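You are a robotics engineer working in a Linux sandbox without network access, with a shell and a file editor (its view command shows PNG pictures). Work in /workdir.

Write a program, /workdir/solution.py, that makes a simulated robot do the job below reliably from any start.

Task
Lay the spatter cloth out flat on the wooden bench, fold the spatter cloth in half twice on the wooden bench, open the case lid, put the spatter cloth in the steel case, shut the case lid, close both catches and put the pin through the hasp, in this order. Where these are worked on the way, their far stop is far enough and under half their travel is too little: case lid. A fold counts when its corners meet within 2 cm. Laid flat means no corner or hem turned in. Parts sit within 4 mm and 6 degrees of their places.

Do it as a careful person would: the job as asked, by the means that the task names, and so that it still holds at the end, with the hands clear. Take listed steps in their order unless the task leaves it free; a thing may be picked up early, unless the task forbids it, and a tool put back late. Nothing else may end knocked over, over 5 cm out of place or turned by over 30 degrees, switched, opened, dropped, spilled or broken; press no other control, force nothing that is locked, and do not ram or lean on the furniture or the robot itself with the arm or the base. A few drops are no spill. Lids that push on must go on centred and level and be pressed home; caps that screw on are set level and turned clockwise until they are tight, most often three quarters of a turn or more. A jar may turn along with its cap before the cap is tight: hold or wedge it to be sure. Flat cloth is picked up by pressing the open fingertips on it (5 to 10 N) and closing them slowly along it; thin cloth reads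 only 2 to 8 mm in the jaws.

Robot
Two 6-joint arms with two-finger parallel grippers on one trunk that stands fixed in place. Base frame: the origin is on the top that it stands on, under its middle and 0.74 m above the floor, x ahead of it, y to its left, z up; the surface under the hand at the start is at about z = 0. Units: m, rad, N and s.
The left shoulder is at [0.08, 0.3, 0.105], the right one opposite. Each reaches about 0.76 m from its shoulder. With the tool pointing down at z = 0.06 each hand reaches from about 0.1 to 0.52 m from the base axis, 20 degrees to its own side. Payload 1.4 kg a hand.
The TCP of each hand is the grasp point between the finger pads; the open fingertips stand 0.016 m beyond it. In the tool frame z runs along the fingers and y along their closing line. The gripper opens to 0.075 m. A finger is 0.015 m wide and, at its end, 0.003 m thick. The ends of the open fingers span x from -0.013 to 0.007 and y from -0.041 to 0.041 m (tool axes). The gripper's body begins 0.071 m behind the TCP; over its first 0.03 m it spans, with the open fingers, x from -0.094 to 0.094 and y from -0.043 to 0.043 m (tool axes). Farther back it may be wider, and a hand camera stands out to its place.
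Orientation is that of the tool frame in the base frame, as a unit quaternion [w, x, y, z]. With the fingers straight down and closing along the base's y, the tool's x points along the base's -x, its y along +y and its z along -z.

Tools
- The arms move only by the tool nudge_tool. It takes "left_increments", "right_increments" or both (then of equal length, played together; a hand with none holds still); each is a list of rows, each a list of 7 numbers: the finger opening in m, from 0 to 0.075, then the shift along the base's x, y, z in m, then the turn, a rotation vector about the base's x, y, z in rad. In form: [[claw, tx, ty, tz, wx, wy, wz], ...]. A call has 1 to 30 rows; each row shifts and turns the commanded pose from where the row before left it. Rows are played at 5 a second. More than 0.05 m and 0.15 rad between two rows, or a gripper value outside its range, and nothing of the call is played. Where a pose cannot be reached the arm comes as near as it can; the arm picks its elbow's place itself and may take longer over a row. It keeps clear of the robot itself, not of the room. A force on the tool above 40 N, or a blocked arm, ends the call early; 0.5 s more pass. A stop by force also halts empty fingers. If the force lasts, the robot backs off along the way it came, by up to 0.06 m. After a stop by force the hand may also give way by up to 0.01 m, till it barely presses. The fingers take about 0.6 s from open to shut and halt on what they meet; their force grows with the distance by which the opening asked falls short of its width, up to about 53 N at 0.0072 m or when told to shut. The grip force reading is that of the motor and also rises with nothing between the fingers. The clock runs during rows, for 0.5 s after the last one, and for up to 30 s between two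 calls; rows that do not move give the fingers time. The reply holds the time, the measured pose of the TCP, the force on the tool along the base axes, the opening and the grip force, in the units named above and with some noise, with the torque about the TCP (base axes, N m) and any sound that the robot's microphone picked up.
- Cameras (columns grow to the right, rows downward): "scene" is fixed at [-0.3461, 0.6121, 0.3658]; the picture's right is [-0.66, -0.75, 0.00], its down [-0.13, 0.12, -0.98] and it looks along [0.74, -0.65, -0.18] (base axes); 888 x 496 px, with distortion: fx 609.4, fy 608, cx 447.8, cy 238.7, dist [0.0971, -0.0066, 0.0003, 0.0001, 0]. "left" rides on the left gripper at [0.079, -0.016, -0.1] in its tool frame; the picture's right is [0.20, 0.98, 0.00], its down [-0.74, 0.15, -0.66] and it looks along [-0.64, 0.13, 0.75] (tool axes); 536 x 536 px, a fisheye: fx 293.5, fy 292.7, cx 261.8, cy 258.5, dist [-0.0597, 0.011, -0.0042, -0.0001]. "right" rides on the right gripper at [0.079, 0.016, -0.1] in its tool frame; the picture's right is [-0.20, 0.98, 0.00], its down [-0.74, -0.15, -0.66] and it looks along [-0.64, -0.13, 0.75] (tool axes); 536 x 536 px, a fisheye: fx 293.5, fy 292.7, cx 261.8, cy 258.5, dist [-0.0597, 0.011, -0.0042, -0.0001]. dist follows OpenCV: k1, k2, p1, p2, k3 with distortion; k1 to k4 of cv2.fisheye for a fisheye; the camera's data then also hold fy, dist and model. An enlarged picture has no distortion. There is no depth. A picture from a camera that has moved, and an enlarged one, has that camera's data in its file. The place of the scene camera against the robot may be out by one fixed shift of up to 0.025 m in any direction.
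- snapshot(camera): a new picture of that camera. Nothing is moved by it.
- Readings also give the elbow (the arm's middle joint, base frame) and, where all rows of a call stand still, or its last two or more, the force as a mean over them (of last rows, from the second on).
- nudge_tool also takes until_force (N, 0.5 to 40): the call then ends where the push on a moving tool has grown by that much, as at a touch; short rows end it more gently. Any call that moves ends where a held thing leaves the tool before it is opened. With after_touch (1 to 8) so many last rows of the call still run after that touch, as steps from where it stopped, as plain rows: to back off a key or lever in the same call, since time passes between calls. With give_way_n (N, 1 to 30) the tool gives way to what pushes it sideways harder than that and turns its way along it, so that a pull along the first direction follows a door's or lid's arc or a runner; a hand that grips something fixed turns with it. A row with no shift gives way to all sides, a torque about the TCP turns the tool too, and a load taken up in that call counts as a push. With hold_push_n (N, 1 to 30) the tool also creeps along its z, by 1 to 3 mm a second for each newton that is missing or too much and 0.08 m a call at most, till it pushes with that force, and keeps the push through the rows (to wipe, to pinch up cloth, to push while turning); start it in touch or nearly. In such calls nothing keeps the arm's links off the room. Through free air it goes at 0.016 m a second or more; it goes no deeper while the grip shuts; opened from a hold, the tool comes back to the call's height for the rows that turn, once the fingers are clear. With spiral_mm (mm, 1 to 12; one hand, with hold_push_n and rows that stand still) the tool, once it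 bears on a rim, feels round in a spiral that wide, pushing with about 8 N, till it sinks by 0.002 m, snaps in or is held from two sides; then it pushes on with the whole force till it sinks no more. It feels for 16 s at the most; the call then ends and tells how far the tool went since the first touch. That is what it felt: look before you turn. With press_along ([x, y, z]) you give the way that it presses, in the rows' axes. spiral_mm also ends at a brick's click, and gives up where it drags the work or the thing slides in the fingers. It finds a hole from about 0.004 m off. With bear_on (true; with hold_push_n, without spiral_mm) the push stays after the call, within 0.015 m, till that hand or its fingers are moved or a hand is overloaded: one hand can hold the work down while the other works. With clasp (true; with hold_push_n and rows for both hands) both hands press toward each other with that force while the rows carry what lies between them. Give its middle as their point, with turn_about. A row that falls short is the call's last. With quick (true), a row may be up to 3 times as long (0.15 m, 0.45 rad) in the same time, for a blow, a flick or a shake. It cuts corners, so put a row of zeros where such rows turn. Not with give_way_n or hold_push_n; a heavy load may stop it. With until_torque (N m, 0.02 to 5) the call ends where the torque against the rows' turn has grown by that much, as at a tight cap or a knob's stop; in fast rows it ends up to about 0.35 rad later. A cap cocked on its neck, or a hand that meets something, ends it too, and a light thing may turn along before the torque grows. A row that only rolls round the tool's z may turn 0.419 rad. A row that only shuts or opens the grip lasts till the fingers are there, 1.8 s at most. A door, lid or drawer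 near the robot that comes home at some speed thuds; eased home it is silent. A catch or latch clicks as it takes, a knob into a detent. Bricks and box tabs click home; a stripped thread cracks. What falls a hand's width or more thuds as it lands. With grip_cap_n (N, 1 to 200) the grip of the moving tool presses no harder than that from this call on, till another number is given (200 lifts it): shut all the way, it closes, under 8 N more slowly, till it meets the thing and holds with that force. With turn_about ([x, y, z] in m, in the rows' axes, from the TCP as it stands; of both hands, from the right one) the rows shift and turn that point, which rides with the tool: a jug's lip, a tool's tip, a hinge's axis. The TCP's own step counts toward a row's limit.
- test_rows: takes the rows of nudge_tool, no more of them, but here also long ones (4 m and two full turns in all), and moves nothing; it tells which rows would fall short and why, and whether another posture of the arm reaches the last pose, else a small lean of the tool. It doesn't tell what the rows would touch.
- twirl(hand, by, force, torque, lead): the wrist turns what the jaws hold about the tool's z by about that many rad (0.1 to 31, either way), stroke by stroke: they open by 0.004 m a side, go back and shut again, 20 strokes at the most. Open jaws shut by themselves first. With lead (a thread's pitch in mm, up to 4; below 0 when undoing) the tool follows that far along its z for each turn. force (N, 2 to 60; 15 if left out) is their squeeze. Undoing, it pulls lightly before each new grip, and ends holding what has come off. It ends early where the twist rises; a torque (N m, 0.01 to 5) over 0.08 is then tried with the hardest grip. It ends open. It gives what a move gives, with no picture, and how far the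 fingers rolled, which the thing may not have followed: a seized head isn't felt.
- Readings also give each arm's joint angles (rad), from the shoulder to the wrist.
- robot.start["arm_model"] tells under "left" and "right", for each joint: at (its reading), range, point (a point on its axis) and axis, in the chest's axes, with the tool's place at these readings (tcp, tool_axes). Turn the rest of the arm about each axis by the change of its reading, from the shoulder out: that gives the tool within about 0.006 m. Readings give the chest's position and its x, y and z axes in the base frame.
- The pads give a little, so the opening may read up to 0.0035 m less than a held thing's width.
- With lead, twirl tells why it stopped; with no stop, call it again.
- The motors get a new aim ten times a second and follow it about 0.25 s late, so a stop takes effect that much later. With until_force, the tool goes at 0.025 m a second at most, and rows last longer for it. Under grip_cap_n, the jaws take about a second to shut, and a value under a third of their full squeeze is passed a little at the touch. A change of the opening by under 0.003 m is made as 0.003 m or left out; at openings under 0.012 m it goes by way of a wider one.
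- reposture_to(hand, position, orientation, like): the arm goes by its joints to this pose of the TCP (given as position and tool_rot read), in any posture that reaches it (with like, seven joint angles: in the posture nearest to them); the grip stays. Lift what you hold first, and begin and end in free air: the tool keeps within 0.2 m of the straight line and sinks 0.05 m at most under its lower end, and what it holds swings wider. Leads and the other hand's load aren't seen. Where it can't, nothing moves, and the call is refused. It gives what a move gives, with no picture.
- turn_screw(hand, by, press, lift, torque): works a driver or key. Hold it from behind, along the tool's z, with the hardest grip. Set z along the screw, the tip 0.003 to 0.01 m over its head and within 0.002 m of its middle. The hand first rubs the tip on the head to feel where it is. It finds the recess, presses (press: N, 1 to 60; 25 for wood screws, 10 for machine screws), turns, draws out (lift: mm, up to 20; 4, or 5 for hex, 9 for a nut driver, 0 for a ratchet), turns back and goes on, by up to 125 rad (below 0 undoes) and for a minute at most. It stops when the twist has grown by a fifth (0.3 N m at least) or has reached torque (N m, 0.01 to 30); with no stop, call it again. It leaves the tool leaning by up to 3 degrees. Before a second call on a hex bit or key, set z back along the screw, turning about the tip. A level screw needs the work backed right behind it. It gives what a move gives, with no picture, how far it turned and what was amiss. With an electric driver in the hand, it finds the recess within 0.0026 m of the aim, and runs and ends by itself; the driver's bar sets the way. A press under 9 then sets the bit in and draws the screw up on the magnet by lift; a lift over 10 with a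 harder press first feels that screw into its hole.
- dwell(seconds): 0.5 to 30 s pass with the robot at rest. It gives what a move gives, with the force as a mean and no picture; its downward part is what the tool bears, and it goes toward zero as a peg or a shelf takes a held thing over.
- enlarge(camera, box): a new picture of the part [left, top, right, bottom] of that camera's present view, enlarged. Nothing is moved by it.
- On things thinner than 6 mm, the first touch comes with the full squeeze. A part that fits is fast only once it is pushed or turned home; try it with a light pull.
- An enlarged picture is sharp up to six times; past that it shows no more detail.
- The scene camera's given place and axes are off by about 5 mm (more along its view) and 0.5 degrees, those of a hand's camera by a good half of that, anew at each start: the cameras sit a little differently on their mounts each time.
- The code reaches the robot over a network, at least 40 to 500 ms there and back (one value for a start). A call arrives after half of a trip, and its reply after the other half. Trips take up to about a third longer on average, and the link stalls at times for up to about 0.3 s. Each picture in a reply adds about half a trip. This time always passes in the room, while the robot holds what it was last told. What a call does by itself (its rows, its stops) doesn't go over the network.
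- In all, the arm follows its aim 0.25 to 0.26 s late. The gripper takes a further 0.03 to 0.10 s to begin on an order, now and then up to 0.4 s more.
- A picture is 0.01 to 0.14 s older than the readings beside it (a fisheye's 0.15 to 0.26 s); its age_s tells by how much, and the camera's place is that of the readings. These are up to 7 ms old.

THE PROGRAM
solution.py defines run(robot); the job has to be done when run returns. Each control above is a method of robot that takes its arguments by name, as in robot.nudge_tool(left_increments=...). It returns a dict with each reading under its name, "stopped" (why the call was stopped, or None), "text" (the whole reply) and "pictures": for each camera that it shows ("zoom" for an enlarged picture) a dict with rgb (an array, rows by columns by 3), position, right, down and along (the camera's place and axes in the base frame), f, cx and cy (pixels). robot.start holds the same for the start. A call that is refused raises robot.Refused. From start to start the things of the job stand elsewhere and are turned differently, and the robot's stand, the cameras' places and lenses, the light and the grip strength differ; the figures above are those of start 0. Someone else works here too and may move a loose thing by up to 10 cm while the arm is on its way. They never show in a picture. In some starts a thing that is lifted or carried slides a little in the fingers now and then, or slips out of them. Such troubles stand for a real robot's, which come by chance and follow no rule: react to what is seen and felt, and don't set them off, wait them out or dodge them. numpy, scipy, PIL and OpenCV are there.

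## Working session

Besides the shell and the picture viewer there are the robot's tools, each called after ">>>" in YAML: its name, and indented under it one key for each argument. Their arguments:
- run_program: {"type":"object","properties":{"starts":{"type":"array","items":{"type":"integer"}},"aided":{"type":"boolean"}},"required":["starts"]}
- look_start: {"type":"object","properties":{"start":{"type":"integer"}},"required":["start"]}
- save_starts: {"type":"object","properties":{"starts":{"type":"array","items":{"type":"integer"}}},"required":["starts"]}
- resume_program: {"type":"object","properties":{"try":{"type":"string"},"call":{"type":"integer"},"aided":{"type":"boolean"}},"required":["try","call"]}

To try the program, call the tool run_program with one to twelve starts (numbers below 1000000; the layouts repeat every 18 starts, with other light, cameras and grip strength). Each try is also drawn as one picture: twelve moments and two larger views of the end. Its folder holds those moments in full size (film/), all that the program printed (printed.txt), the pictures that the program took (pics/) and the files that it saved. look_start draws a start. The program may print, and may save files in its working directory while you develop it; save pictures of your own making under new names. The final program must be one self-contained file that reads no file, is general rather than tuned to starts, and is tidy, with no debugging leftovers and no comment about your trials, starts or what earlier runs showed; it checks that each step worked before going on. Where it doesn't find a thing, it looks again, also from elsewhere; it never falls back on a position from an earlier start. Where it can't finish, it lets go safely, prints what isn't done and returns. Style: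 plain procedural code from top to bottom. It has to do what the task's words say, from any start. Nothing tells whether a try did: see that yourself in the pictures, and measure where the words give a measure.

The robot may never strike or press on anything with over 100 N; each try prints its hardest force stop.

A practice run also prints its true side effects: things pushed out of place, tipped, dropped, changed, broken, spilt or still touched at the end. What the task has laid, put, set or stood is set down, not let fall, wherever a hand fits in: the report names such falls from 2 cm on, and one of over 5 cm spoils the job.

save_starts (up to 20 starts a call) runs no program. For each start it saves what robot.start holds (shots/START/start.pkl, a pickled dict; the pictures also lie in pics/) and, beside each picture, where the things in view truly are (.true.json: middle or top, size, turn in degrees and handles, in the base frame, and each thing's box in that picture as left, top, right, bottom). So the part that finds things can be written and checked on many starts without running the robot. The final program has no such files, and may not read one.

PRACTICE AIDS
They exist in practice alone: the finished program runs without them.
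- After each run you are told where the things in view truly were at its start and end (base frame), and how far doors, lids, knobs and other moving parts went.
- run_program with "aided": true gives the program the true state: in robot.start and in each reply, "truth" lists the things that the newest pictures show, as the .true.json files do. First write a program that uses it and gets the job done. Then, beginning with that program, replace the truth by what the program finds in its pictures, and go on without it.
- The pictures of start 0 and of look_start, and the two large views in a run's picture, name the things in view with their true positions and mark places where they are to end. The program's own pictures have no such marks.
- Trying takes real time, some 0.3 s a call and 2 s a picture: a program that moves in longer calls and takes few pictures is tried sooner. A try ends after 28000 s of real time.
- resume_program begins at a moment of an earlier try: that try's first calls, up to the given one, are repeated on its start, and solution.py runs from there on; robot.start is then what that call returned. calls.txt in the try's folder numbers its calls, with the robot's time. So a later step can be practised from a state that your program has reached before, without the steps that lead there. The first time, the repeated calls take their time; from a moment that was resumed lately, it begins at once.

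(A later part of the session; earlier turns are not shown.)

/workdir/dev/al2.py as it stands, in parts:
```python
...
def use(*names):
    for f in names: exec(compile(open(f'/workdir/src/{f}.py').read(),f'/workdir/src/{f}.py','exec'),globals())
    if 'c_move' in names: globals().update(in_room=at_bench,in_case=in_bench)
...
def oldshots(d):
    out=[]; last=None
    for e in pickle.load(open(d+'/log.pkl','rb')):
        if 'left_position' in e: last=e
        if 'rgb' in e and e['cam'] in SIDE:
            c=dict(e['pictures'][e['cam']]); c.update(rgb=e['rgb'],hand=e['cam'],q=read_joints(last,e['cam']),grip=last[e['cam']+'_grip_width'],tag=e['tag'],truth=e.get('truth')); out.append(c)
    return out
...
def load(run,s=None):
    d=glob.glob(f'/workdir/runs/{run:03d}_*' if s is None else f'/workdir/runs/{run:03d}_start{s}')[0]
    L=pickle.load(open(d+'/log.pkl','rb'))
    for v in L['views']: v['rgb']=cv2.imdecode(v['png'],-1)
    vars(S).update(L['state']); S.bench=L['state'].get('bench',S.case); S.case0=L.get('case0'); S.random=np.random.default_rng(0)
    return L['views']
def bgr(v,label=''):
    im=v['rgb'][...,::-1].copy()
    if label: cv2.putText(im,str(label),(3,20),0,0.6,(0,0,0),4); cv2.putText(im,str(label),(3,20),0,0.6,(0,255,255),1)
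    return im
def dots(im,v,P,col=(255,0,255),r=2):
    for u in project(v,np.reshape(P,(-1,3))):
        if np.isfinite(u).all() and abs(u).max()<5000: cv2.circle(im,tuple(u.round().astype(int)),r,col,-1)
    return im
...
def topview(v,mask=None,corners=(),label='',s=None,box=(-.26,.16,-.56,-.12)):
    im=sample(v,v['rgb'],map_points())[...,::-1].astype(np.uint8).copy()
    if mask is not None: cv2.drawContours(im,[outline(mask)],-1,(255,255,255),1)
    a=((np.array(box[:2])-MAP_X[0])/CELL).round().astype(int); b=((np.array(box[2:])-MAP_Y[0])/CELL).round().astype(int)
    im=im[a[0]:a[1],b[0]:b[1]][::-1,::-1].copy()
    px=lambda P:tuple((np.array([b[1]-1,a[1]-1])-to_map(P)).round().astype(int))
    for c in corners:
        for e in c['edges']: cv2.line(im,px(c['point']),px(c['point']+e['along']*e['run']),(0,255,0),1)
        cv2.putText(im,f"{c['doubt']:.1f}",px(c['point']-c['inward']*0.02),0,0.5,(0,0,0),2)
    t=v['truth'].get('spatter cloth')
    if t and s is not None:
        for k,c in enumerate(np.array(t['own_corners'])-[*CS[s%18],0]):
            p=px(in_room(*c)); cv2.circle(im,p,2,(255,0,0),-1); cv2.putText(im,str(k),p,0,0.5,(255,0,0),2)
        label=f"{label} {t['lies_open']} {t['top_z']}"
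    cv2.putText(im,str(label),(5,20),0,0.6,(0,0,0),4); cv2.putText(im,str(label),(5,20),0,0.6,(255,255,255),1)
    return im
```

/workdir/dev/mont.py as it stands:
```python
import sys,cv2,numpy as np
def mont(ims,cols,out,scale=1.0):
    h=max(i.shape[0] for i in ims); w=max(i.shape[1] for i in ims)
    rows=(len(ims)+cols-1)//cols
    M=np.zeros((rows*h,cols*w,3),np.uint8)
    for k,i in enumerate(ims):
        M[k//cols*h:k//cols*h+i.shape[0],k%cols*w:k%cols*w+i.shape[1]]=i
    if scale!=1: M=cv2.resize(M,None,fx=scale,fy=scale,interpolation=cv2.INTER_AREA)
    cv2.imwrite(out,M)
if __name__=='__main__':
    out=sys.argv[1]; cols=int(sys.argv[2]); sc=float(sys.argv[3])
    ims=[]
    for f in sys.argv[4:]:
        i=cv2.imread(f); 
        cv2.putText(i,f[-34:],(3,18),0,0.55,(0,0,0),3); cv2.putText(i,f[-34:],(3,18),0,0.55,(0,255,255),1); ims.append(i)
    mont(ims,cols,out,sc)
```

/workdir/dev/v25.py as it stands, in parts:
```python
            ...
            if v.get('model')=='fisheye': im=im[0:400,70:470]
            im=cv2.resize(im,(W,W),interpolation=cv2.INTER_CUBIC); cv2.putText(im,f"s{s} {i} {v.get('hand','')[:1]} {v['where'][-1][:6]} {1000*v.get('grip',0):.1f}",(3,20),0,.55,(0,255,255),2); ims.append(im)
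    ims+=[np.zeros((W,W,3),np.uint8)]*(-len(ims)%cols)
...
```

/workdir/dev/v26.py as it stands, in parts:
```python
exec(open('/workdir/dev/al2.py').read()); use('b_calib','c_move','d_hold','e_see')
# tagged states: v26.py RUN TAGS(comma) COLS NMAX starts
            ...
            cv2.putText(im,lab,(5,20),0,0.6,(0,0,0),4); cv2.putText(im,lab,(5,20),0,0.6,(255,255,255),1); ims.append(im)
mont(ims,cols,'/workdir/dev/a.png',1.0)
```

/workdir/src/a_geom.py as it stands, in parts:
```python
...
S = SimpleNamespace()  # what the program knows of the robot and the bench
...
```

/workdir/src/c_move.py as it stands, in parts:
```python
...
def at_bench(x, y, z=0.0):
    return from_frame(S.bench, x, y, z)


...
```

>>> resume_program:
  try: "028_start116"
  call: 151
  aided: true

```text
start 116: the program ran to its end; ended at 401 s after 96 calls; force stops 0; side effects: none; picture: runs/029_start116/film.png
truly, at the start (base frame, m): spatter cloth middle [0.272, -0.174, 0.015], its own corners [[0.309, -0.096, 0.001], [0.373, -0.231, 0.002], [0.261, -0.129, 0.036], [0.171, -0.112, 0.001]], 30% lying open; wooden bench top [0.245, 0.25, 0.0], turned 90.0 degrees; case lid middle [0.32, 0.138, 0.054], turned to -0.0 degrees (shut 0.0, open 102.0); steel case top [0.32, 0.145, 0.004], turned 0.0 degrees; locking pin middle [0.156, 0.009, 0.008], turned -34.0 degrees; bracket rib middle [0.385, 0.39, 0.041], turned -90.0 degrees; box leaflet middle [0.539, -0.26, 0.133], turned -90.0 degrees; clamp nut middle [0.295, 0.382, 0.022], turned -90.0 degrees; clamp strap middle [0.325, 0.44, 0.025], turned -90.0 degrees; steel case middle [0.306, 0.133, 0.025], turned 0.0 degrees; clamp nut middle [0.22, 0.382, 0.022], turned -90.0 degrees; tee weld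 sample middle [0.245, -0.415, 0.022], turned -90.0 degrees; clamp strap middle [0.325, 0.496, 0.025], turned -90.0 degrees; heel pin middle [0.21, 0.44, 0.025], turned -90.0 degrees; corner weld sample middle [0.245, -0.495, 0.022], turned -90.0 degrees; heel pin middle [0.21, 0.496, 0.025], turned -90.0 degrees
truly, at the end (base frame, m): spatter cloth middle [0.33, -0.169, 0.01], its own corners [[0.299, -0.154, 0.032], [0.389, -0.163, 0.006], [0.395, -0.235, 0.001], [0.32, -0.23, 0.005]], 19% lying open; case lid middle [0.32, 0.138, 0.054], turned to -0.0 degrees (shut 0.0, open 102.0); locking pin middle [0.157, 0.007, 0.007], turned -37.0 degrees; clamp nut middle [0.295, 0.382, 0.022], turned -90.0 degrees; clamp nut middle [0.22, 0.382, 0.022], turned -90.0 degrees; bracket rib middle [0.385, 0.39, 0.041], turned -90.0 degrees; clamp strap middle [0.325, 0.44, 0.025], turned -90.0 degrees; far case catch middle [0.39, -0.003, 0.03], turned to 50.0 degrees (shut 0.0, open 50.0); near case catch middle [0.25, -0.003, 0.03], turned to 50.0 degrees (shut 0.0, open 50.0); box leaflet middle [0.539, -0.26, 0.133], turned -90.0 degrees; clamp strap middle [0.325, 0.496, 0.025], turned -90.0 degrees; steel case middle [0.306, 0.133, 0.025], turned 0.0 degrees; tee weld sample middle [0.245, -0.415, 0.022], turned -90.0 degrees; butt weld sample middle [0.16, -0.389, 0.018], turned -90.0 degrees; lap weld sample middle [0.16, -0.452, 0.018], turned -90.0 degrees; corner weld sample middle [0.245, -0.495, 0.022], turned -90.0 degrees
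truly, parts that move: case lid turns from 0 (shut) to 102 (open) degrees: -0 at the start, -0 to -0 on the way, -0 at the end; near case catch turns from 0 (shut) to 50 (open) degrees: 50 at the start, 50 to 50 on the way, 50 at the end; far case catch turns from 0 (shut) to 50 (open) degrees: 50 at the start, 50 to 50 on the way, 50 at the end
```

>>> resume_program:
  try: "028_start109"
  call: 148
  aided: true

```text
start 109: the program ran to its end; ended at 498 s after 99 calls; force stops 0; side effects: none; picture: runs/030_start109/film.png
truly, at the start (base frame, m): spatter cloth middle [0.239, -0.253, 0.018], its own corners [[0.292, -0.187, 0.001], [0.304, -0.342, 0.001], [0.251, -0.241, 0.054], [0.171, -0.159, 0.001]], 29% lying open; wooden bench top [0.245, 0.2, 0.0], turned 90.0 degrees; case lid middle [0.32, 0.088, 0.054], turned to -0.0 degrees (shut 0.0, open 102.0); steel case top [0.32, 0.095, 0.004], turned 0.0 degrees; locking pin middle [0.138, 0.087, 0.008], turned -28.0 degrees; bracket rib middle [0.385, 0.34, 0.041], turned -90.0 degrees; box leaflet middle [0.539, -0.31, 0.133], turned -90.0 degrees; clamp nut middle [0.295, 0.332, 0.022], turned -90.0 degrees; clamp strap middle [0.325, 0.39, 0.025], turned -90.0 degrees; clamp strap middle [0.325, 0.446, 0.025], turned -90.0 degrees; clamp nut middle [0.22, 0.332, 0.022], turned -90.0 degrees; heel pin middle [0.21, 0.39, 0.025], turned -90.0 degrees; steel case middle [0.306, 0.083, 0.025], turned 0.0 degrees; tee weld sample middle [0.245, -0.465, 0.022], turned -90.0 degrees; heel pin middle [0.21, 0.446, 0.025], turned -90.0 degrees; far case catch middle [0.39, -0.053, 0.03], turned to 50.0 degrees (shut 0.0, open 50.0)
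truly, at the end (base frame, m): spatter cloth middle [0.32, -0.211, 0.009], its own corners [[0.336, -0.196, 0.027], [0.391, -0.25, 0.009], [0.398, -0.28, 0.001], [0.232, -0.132, 0.001]], 28% lying open; case lid middle [0.32, 0.088, 0.054], turned to -0.0 degrees (shut 0.0, open 102.0); locking pin middle [0.138, 0.087, 0.008], turned -28.0 degrees; clamp nut middle [0.295, 0.332, 0.022], turned -90.0 degrees; clamp nut middle [0.22, 0.332, 0.022], turned -90.0 degrees; heel pin middle [0.21, 0.39, 0.025], turned -90.0 degrees; stop pin middle [0.15, 0.334, 0.035], turned -90.0 degrees; clamp strap middle [0.325, 0.39, 0.025], turned -90.0 degrees; bracket rib middle [0.385, 0.34, 0.041], turned -90.0 degrees; stop pin middle [0.15, 0.39, 0.035], turned -90.0 degrees; heel pin middle [0.21, 0.446, 0.025], turned -90.0 degrees; clamp strap middle [0.325, 0.446, 0.025], turned -90.0 degrees; stop pin middle [0.15, 0.446, 0.035], turned -90.0 degrees; near case catch middle [0.25, -0.053, 0.03], turned to 50.0 degrees (shut 0.0, open 50.0); far case catch middle [0.39, -0.053, 0.03], turned to 50.0 degrees (shut 0.0, open 50.0); box leaflet middle [0.539, -0.31, 0.133], turned -90.0 degrees
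truly, parts that move: case lid turns from 0 (shut) to 102 (open) degrees: -0 at the start, -0 to -0 on the way, -0 at the end; far case catch turns from 0 (shut) to 50 (open) degrees: 50 at the start, 50 to 50 on the way, 50 at the end; near case catch turns from 0 (shut) to 50 (open) degrees: 50 at the start, 50 to 50 on the way, 50 at the end
```

```bash
cd /workdir; ls -d runs/029* runs/030*; grep -h "resumed\|\] end \|STATE" runs/029*/log.txt runs/030*/log.txt | cut -c1-230
```

```text
runs/029_start116
runs/030_start109
[2 t=258 w=392] resumed 116 4558
[55 t=338 w=573] STATE fold1 0.45 0.022 [[-0.188,-0.32,0.003],[0.113,-0.293,0.004],[0.12,-0.366,0.001],[-0.185,-0.369,0.003]] pairs mm [302.0,305.0,49.0,73.0,311.0,308.0]
[96 t=400 w=765] STATE fold2 0.19 0.043 [[-0.021,-0.299,0.032],[0.069,-0.308,0.006],[0.075,-0.38,0.001],[-0.0,-0.375,0.005]] pairs mm [94.0,75.0,83.0,72.0,129.0,96.0]
[96 t=400 w=765] end 4930
[2 t=307 w=493] resumed 109 5518
[53 t=413 w=700] STATE fold1 0.46 0.04 [[-0.191,-0.297,0.016],[0.098,-0.318,0.005],[0.108,-0.371,0.001],[-0.192,-0.359,0.001]] pairs mm [290.0,300.0,64.0,54.0,308.0,293.0]
[99 t=497 w=936] STATE fold2 0.28 0.044 [[0.016,-0.291,0.027],[0.071,-0.345,0.009],[0.078,-0.375,0.001],[-0.088,-0.227,0.001]] pairs mm [79.0,222.0,125.0,32.0,108.0,198.0]
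[99 t=497 w=936] end 5962
```

```bash
cd /workdir
cat > dev/v27.py <<'E'
exec(open('/workdir/dev/al2.py').read()); use('b_calib','c_move','d_hold','e_see')
# v27 cols WHERE run:start ... : raw views (scene cropped to the cloth) whose callers include WHERE
cols=int(sys.argv[1]); W=int(1900/cols); ims=[]
for a in sys.argv[3:]:
    run,s=map(int,a.split(':')); V=load(run,s); k=0
    for i,v in enumerate(V):
        if set(sys.argv[2].split(','))&set(v['where']+[v.get('tag')]) and not set(os.environ.get('NOT','-').split(','))&set(v['where']+[v.get('hand','scene')]):
            k+=1
            if not int(os.environ.get('FROM',0))<k<=int(os.environ.get('N',99)): continue
            im=bgr(v); t=v['truth'].get('spatter cloth'); C=np.array(t['own_corners'])
            if 'hand' in v:
                dots(im,v,at_bench(*(C-S.case0).T),(255,0,0),2); im=im[0:400,70:470] if v.get('model')=='fisheye' else im
            else:
                X=(np.array(t['centre'])-v['position'])@np.array([v['right'],v['down'],v['along']]).T; u=(X[:2]/X[2]*v['f']+[v['cx'],v['cy']]).astype(int); h=int(os.environ.get('H',130))
                im=im[max(u[1]-h-20,0):u[1]+h-20,max(u[0]-h,0):u[0]+h]
            im=cv2.resize(im,(W,W),interpolation=cv2.INTER_CUBIC); cv2.putText(im,f"s{s} {i} {v.get('hand','')[:1]} {v['where'][-1][:6]} {1000*v.get('grip',0):.1f}",(3,20),0,.55,(0,255,255),2); ims.append(im)
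    ims+=[np.zeros((W,W,3),np.uint8)]*(-len(ims)%cols)
mont(ims,cols,'/workdir/dev/a.png',1.0)
E
python3 dev/v27.py 7 fold_first,fold_second,fold1,fold2 29:116; grep -v "carry \|    " runs/029_start116/log.txt | cut -c1-200 | sed 's/ w=[0-9]*//' | grep -v "view.*survey" | head -50
```

```text
[2 t=258] resumed 116 4558
[13 t=276] take_end 1.178 [-0.1808,-0.209,0.0] [-0.1,0.0,-1.0] [-0.99,0.01,0.1] [0.0772,-0.2141,0.0] [0.2,-0.04,-0.98] [-0.96,0.18,-0.2] c1:7 c0:3
[23 t=292]   view 5 right fold_first/take_end/pinch [[-0.206,-0.178,0.001],[0.095,-0.175,0.001],[0.1,-0.48,0.001],[-0.202,-0.478,0.002]] 1 0.012
[24 t=292]   view 6 left fold_first/take_end/pinch [[-0.206,-0.178,0.001],[0.095,-0.175,0.001],[0.1,-0.48,0.001],[-0.202,-0.478,0.002]] 1 0.012
[28 t=297]   view 7 right fold_first/take_end/pinch [[-0.202,-0.196,0.001],[0.095,-0.206,0.001],[0.1,-0.459,0.001],[-0.202,-0.453,0.002]] 0.89 0.035
[28 t=297] pinched right 0.0023
[29 t=297]   view 8 left fold_first/take_end/pinch [[-0.202,-0.196,0.001],[0.095,-0.206,0.001],[0.1,-0.459,0.001],[-0.202,-0.453,0.002]] 0.89 0.035
[29 t=297] pinched left 0.0023
[32 t=301]   view 9 left main/fold_first/fold_over [[-0.183,-0.213,0.111],[0.108,-0.216,0.106],[0.12,-0.365,0.001],[-0.183,-0.368,0.001]] 0.51 0.149
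[33 t=301]   view 10 right main/fold_first/fold_over [[-0.183,-0.213,0.111],[0.108,-0.216,0.106],[0.12,-0.365,0.001],[-0.183,-0.368,0.001]] 0.51 0.149
[33 t=301] far end 0.0001843 0.03 [-0.1872,-0.375,0.001] c3:8 [0.1157,-0.3659,0.001] c2:4
[34 t=301]   view 11 None main/fold_first/fold_over [[-0.183,-0.213,0.111],[0.108,-0.217,0.106],[0.12,-0.365,0.001],[-0.183,-0.368,0.001]] 0.51 0.149
[41 t=310]   view 12 left main/fold_first/fold_over [[-0.182,-0.305,0.017],[0.11,-0.299,0.014],[0.12,-0.366,0.001],[-0.184,-0.369,0.001]] 0.45 0.05
[41 t=310] release left [-0.0173,-0.0507,-0.9986] [-0.1634,-0.3209,0.0332]
[42 t=310]   view 13 right main/fold_first/fold_over [[-0.182,-0.305,0.017],[0.11,-0.299,0.014],[0.12,-0.366,0.001],[-0.184,-0.369,0.001]] 0.45 0.05
[42 t=310] release right [0.2815,0.345,-0.8954] [0.0925,-0.3129,0.0301]
[44 t=317]   view 14 left main/fold_first/fold_over [[-0.188,-0.32,0.003],[0.113,-0.293,0.004],[0.12,-0.366,0.001],[-0.185,-0.369,0.003]] 0.45 0.022
[45 t=317]   view 15 right main/fold_first/fold_over [[-0.188,-0.32,0.003],[0.113,-0.293,0.004],[0.12,-0.366,0.001],[-0.185,-0.369,0.003]] 0.45 0.022
[55 t=338] STATE fold1 0.45 0.022 [[-0.188,-0.32,0.003],[0.113,-0.293,0.004],[0.12,-0.366,0.001],[-0.185,-0.369,0.003]] pairs mm [302.0,305.0,49.0,73.0,311.0,308.0]
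[55 t=338] take_end 1.05 [-0.1548,-0.2632,0.0] [0.0,-0.68,-0.73] [-0.0,0.73,-0.68] [-0.1552,-0.3502,0.0] [-0.12,0.46,-0.88] [-0.23,0.85,0.48] c0:85 c3:3
[65 t=357]   view 20 left fold_second/take_end/pinch [[-0.184,-0.298,0.019],[0.114,-0.293,0.004],[0.12,-0.366,0.001],[-0.187,-0.362,0.0]] 0.44 0.02
[66 t=357]   view 21 right fold_second/take_end/pinch [[-0.184,-0.298,0.019],[0.114,-0.293,0.004],[0.12,-0.366,0.001],[-0.187,-0.362,0.0]] 0.44 0.02
[71 t=366]   view 22 left fold_second/take_end/pinch [[-0.174,-0.303,0.048],[0.097,-0.302,0.004],[0.102,-0.374,0.001],[-0.164,-0.351,0.001]] 0.39 0.048
[71 t=366] pinched left 0.0021
[72 t=366]   view 23 right fold_second/take_end/pinch [[-0.174,-0.303,0.048],[0.097,-0.302,0.004],[0.102,-0.374,0.001],[-0.164,-0.351,0.001]] 0.39 0.048
[72 t=366] pinched right 0.0019
[76 t=371]   view 24 left main/fold_second/fold_over [[-0.098,-0.329,0.165],[0.066,-0.309,0.005],[0.074,-0.379,0.001],[-0.092,-0.359,0.104]] 0.27 0.165
[77 t=371]   view 25 right main/fold_second/fold_over [[-0.098,-0.329,0.165],[0.066,-0.309,0.005],[0.074,-0.379,0.001],[-0.092,-0.359,0.104]] 0.27 0.165
[77 t=371] far end 0.001246 0.05 [0.0735,-0.3806,0.001] c2:2 [0.0668,-0.2458,0.001] c1:63
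[78 t=371]   view 26 None main/fold_second/fold_over [[-0.098,-0.329,0.165],[0.066,-0.309,0.005],[0.074,-0.379,0.001],[-0.092,-0.359,0.104]] 0.27 0.165
[85 t=380]   view 27 left main/fold_second/fold_over [[-0.013,-0.291,0.047],[0.069,-0.308,0.005],[0.075,-0.379,0.001],[0.008,-0.369,0.007]] 0.19 0.052
[85 t=380] release left [-0.2197,-0.545,-0.8091] [0.0159,-0.2776,0.0293]
[86 t=380]   view 28 right main/fold_second/fold_over [[-0.013,-0.291,0.047],[0.069,-0.308,0.005],[0.075,-0.379,0.001],[0.008,-0.369,0.007]] 0.19 0.052
[86 t=380] release right [-0.1889,0.609,-0.7703] [0.0184,-0.3626,0.0297]
[88 t=383]   view 29 left main/fold_second/fold_over [[-0.022,-0.3,0.033],[0.069,-0.308,0.006],[0.075,-0.38,0.001],[0.0,-0.376,0.005]] 0.19 0.043
[89 t=383]   view 30 right main/fold_second/fold_over [[-0.022,-0.3,0.033],[0.069,-0.308,0.006],[0.075,-0.38,0.001],[0.0,-0.376,0.005]] 0.19 0.043
[96 t=400] STATE fold2 0.19 0.043 [[-0.021,-0.299,0.032],[0.069,-0.308,0.006],[0.075,-0.38,0.001],[-0.0,-0.375,0.005]] pairs mm [94.0,75.0,83.0,72.0,129.0,96.0]
[96 t=400] end 4930
```

View /workdir/dev/a.png

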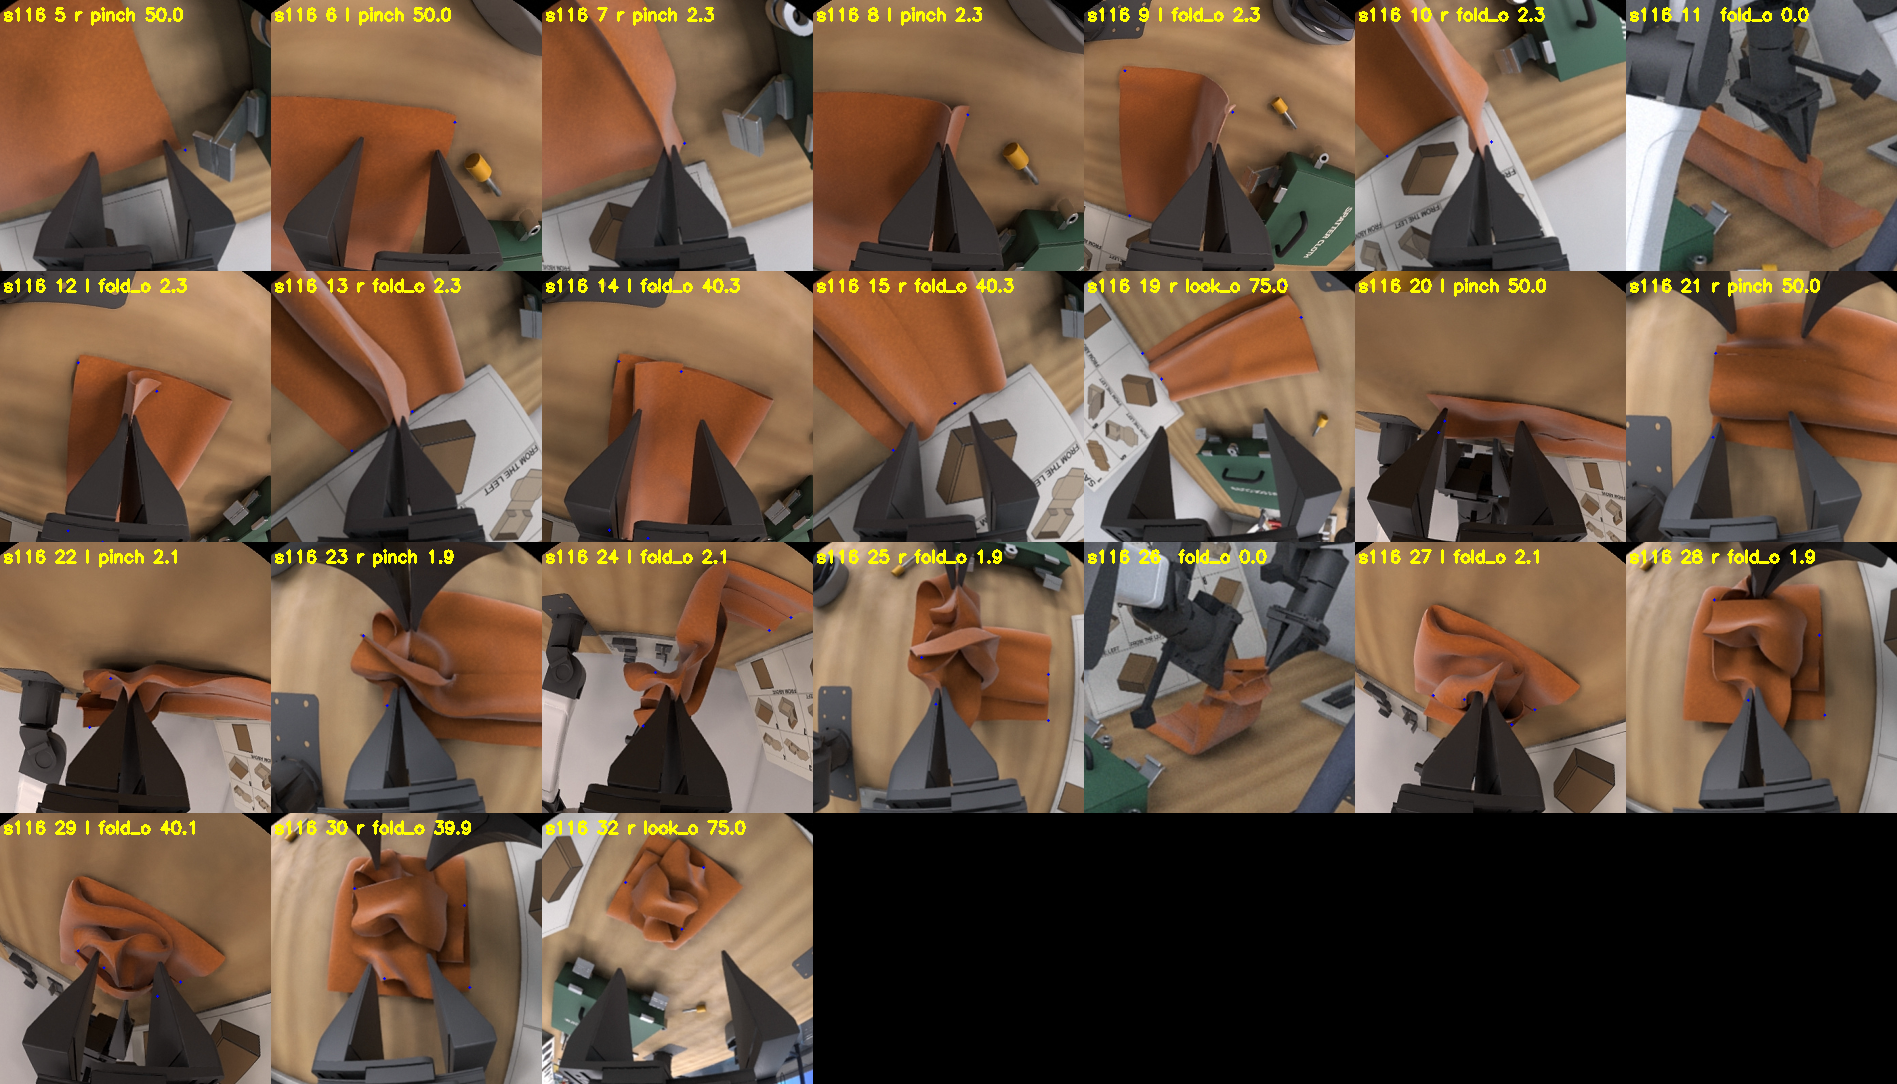

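```bash
cd /workdir && wc -l src/*.py
```

```text
  169 src/a_geom.py
  117 src/b_calib.py
  358 src/c_move.py
  162 src/d_hold.py
   73 src/dev.py
  225 src/e_see.py
  324 src/f_flat.py
  186 src/g_fold.py
  350 src/h_case.py
   11 src/x15.py
   25 src/z_main.py
 2000 total
```

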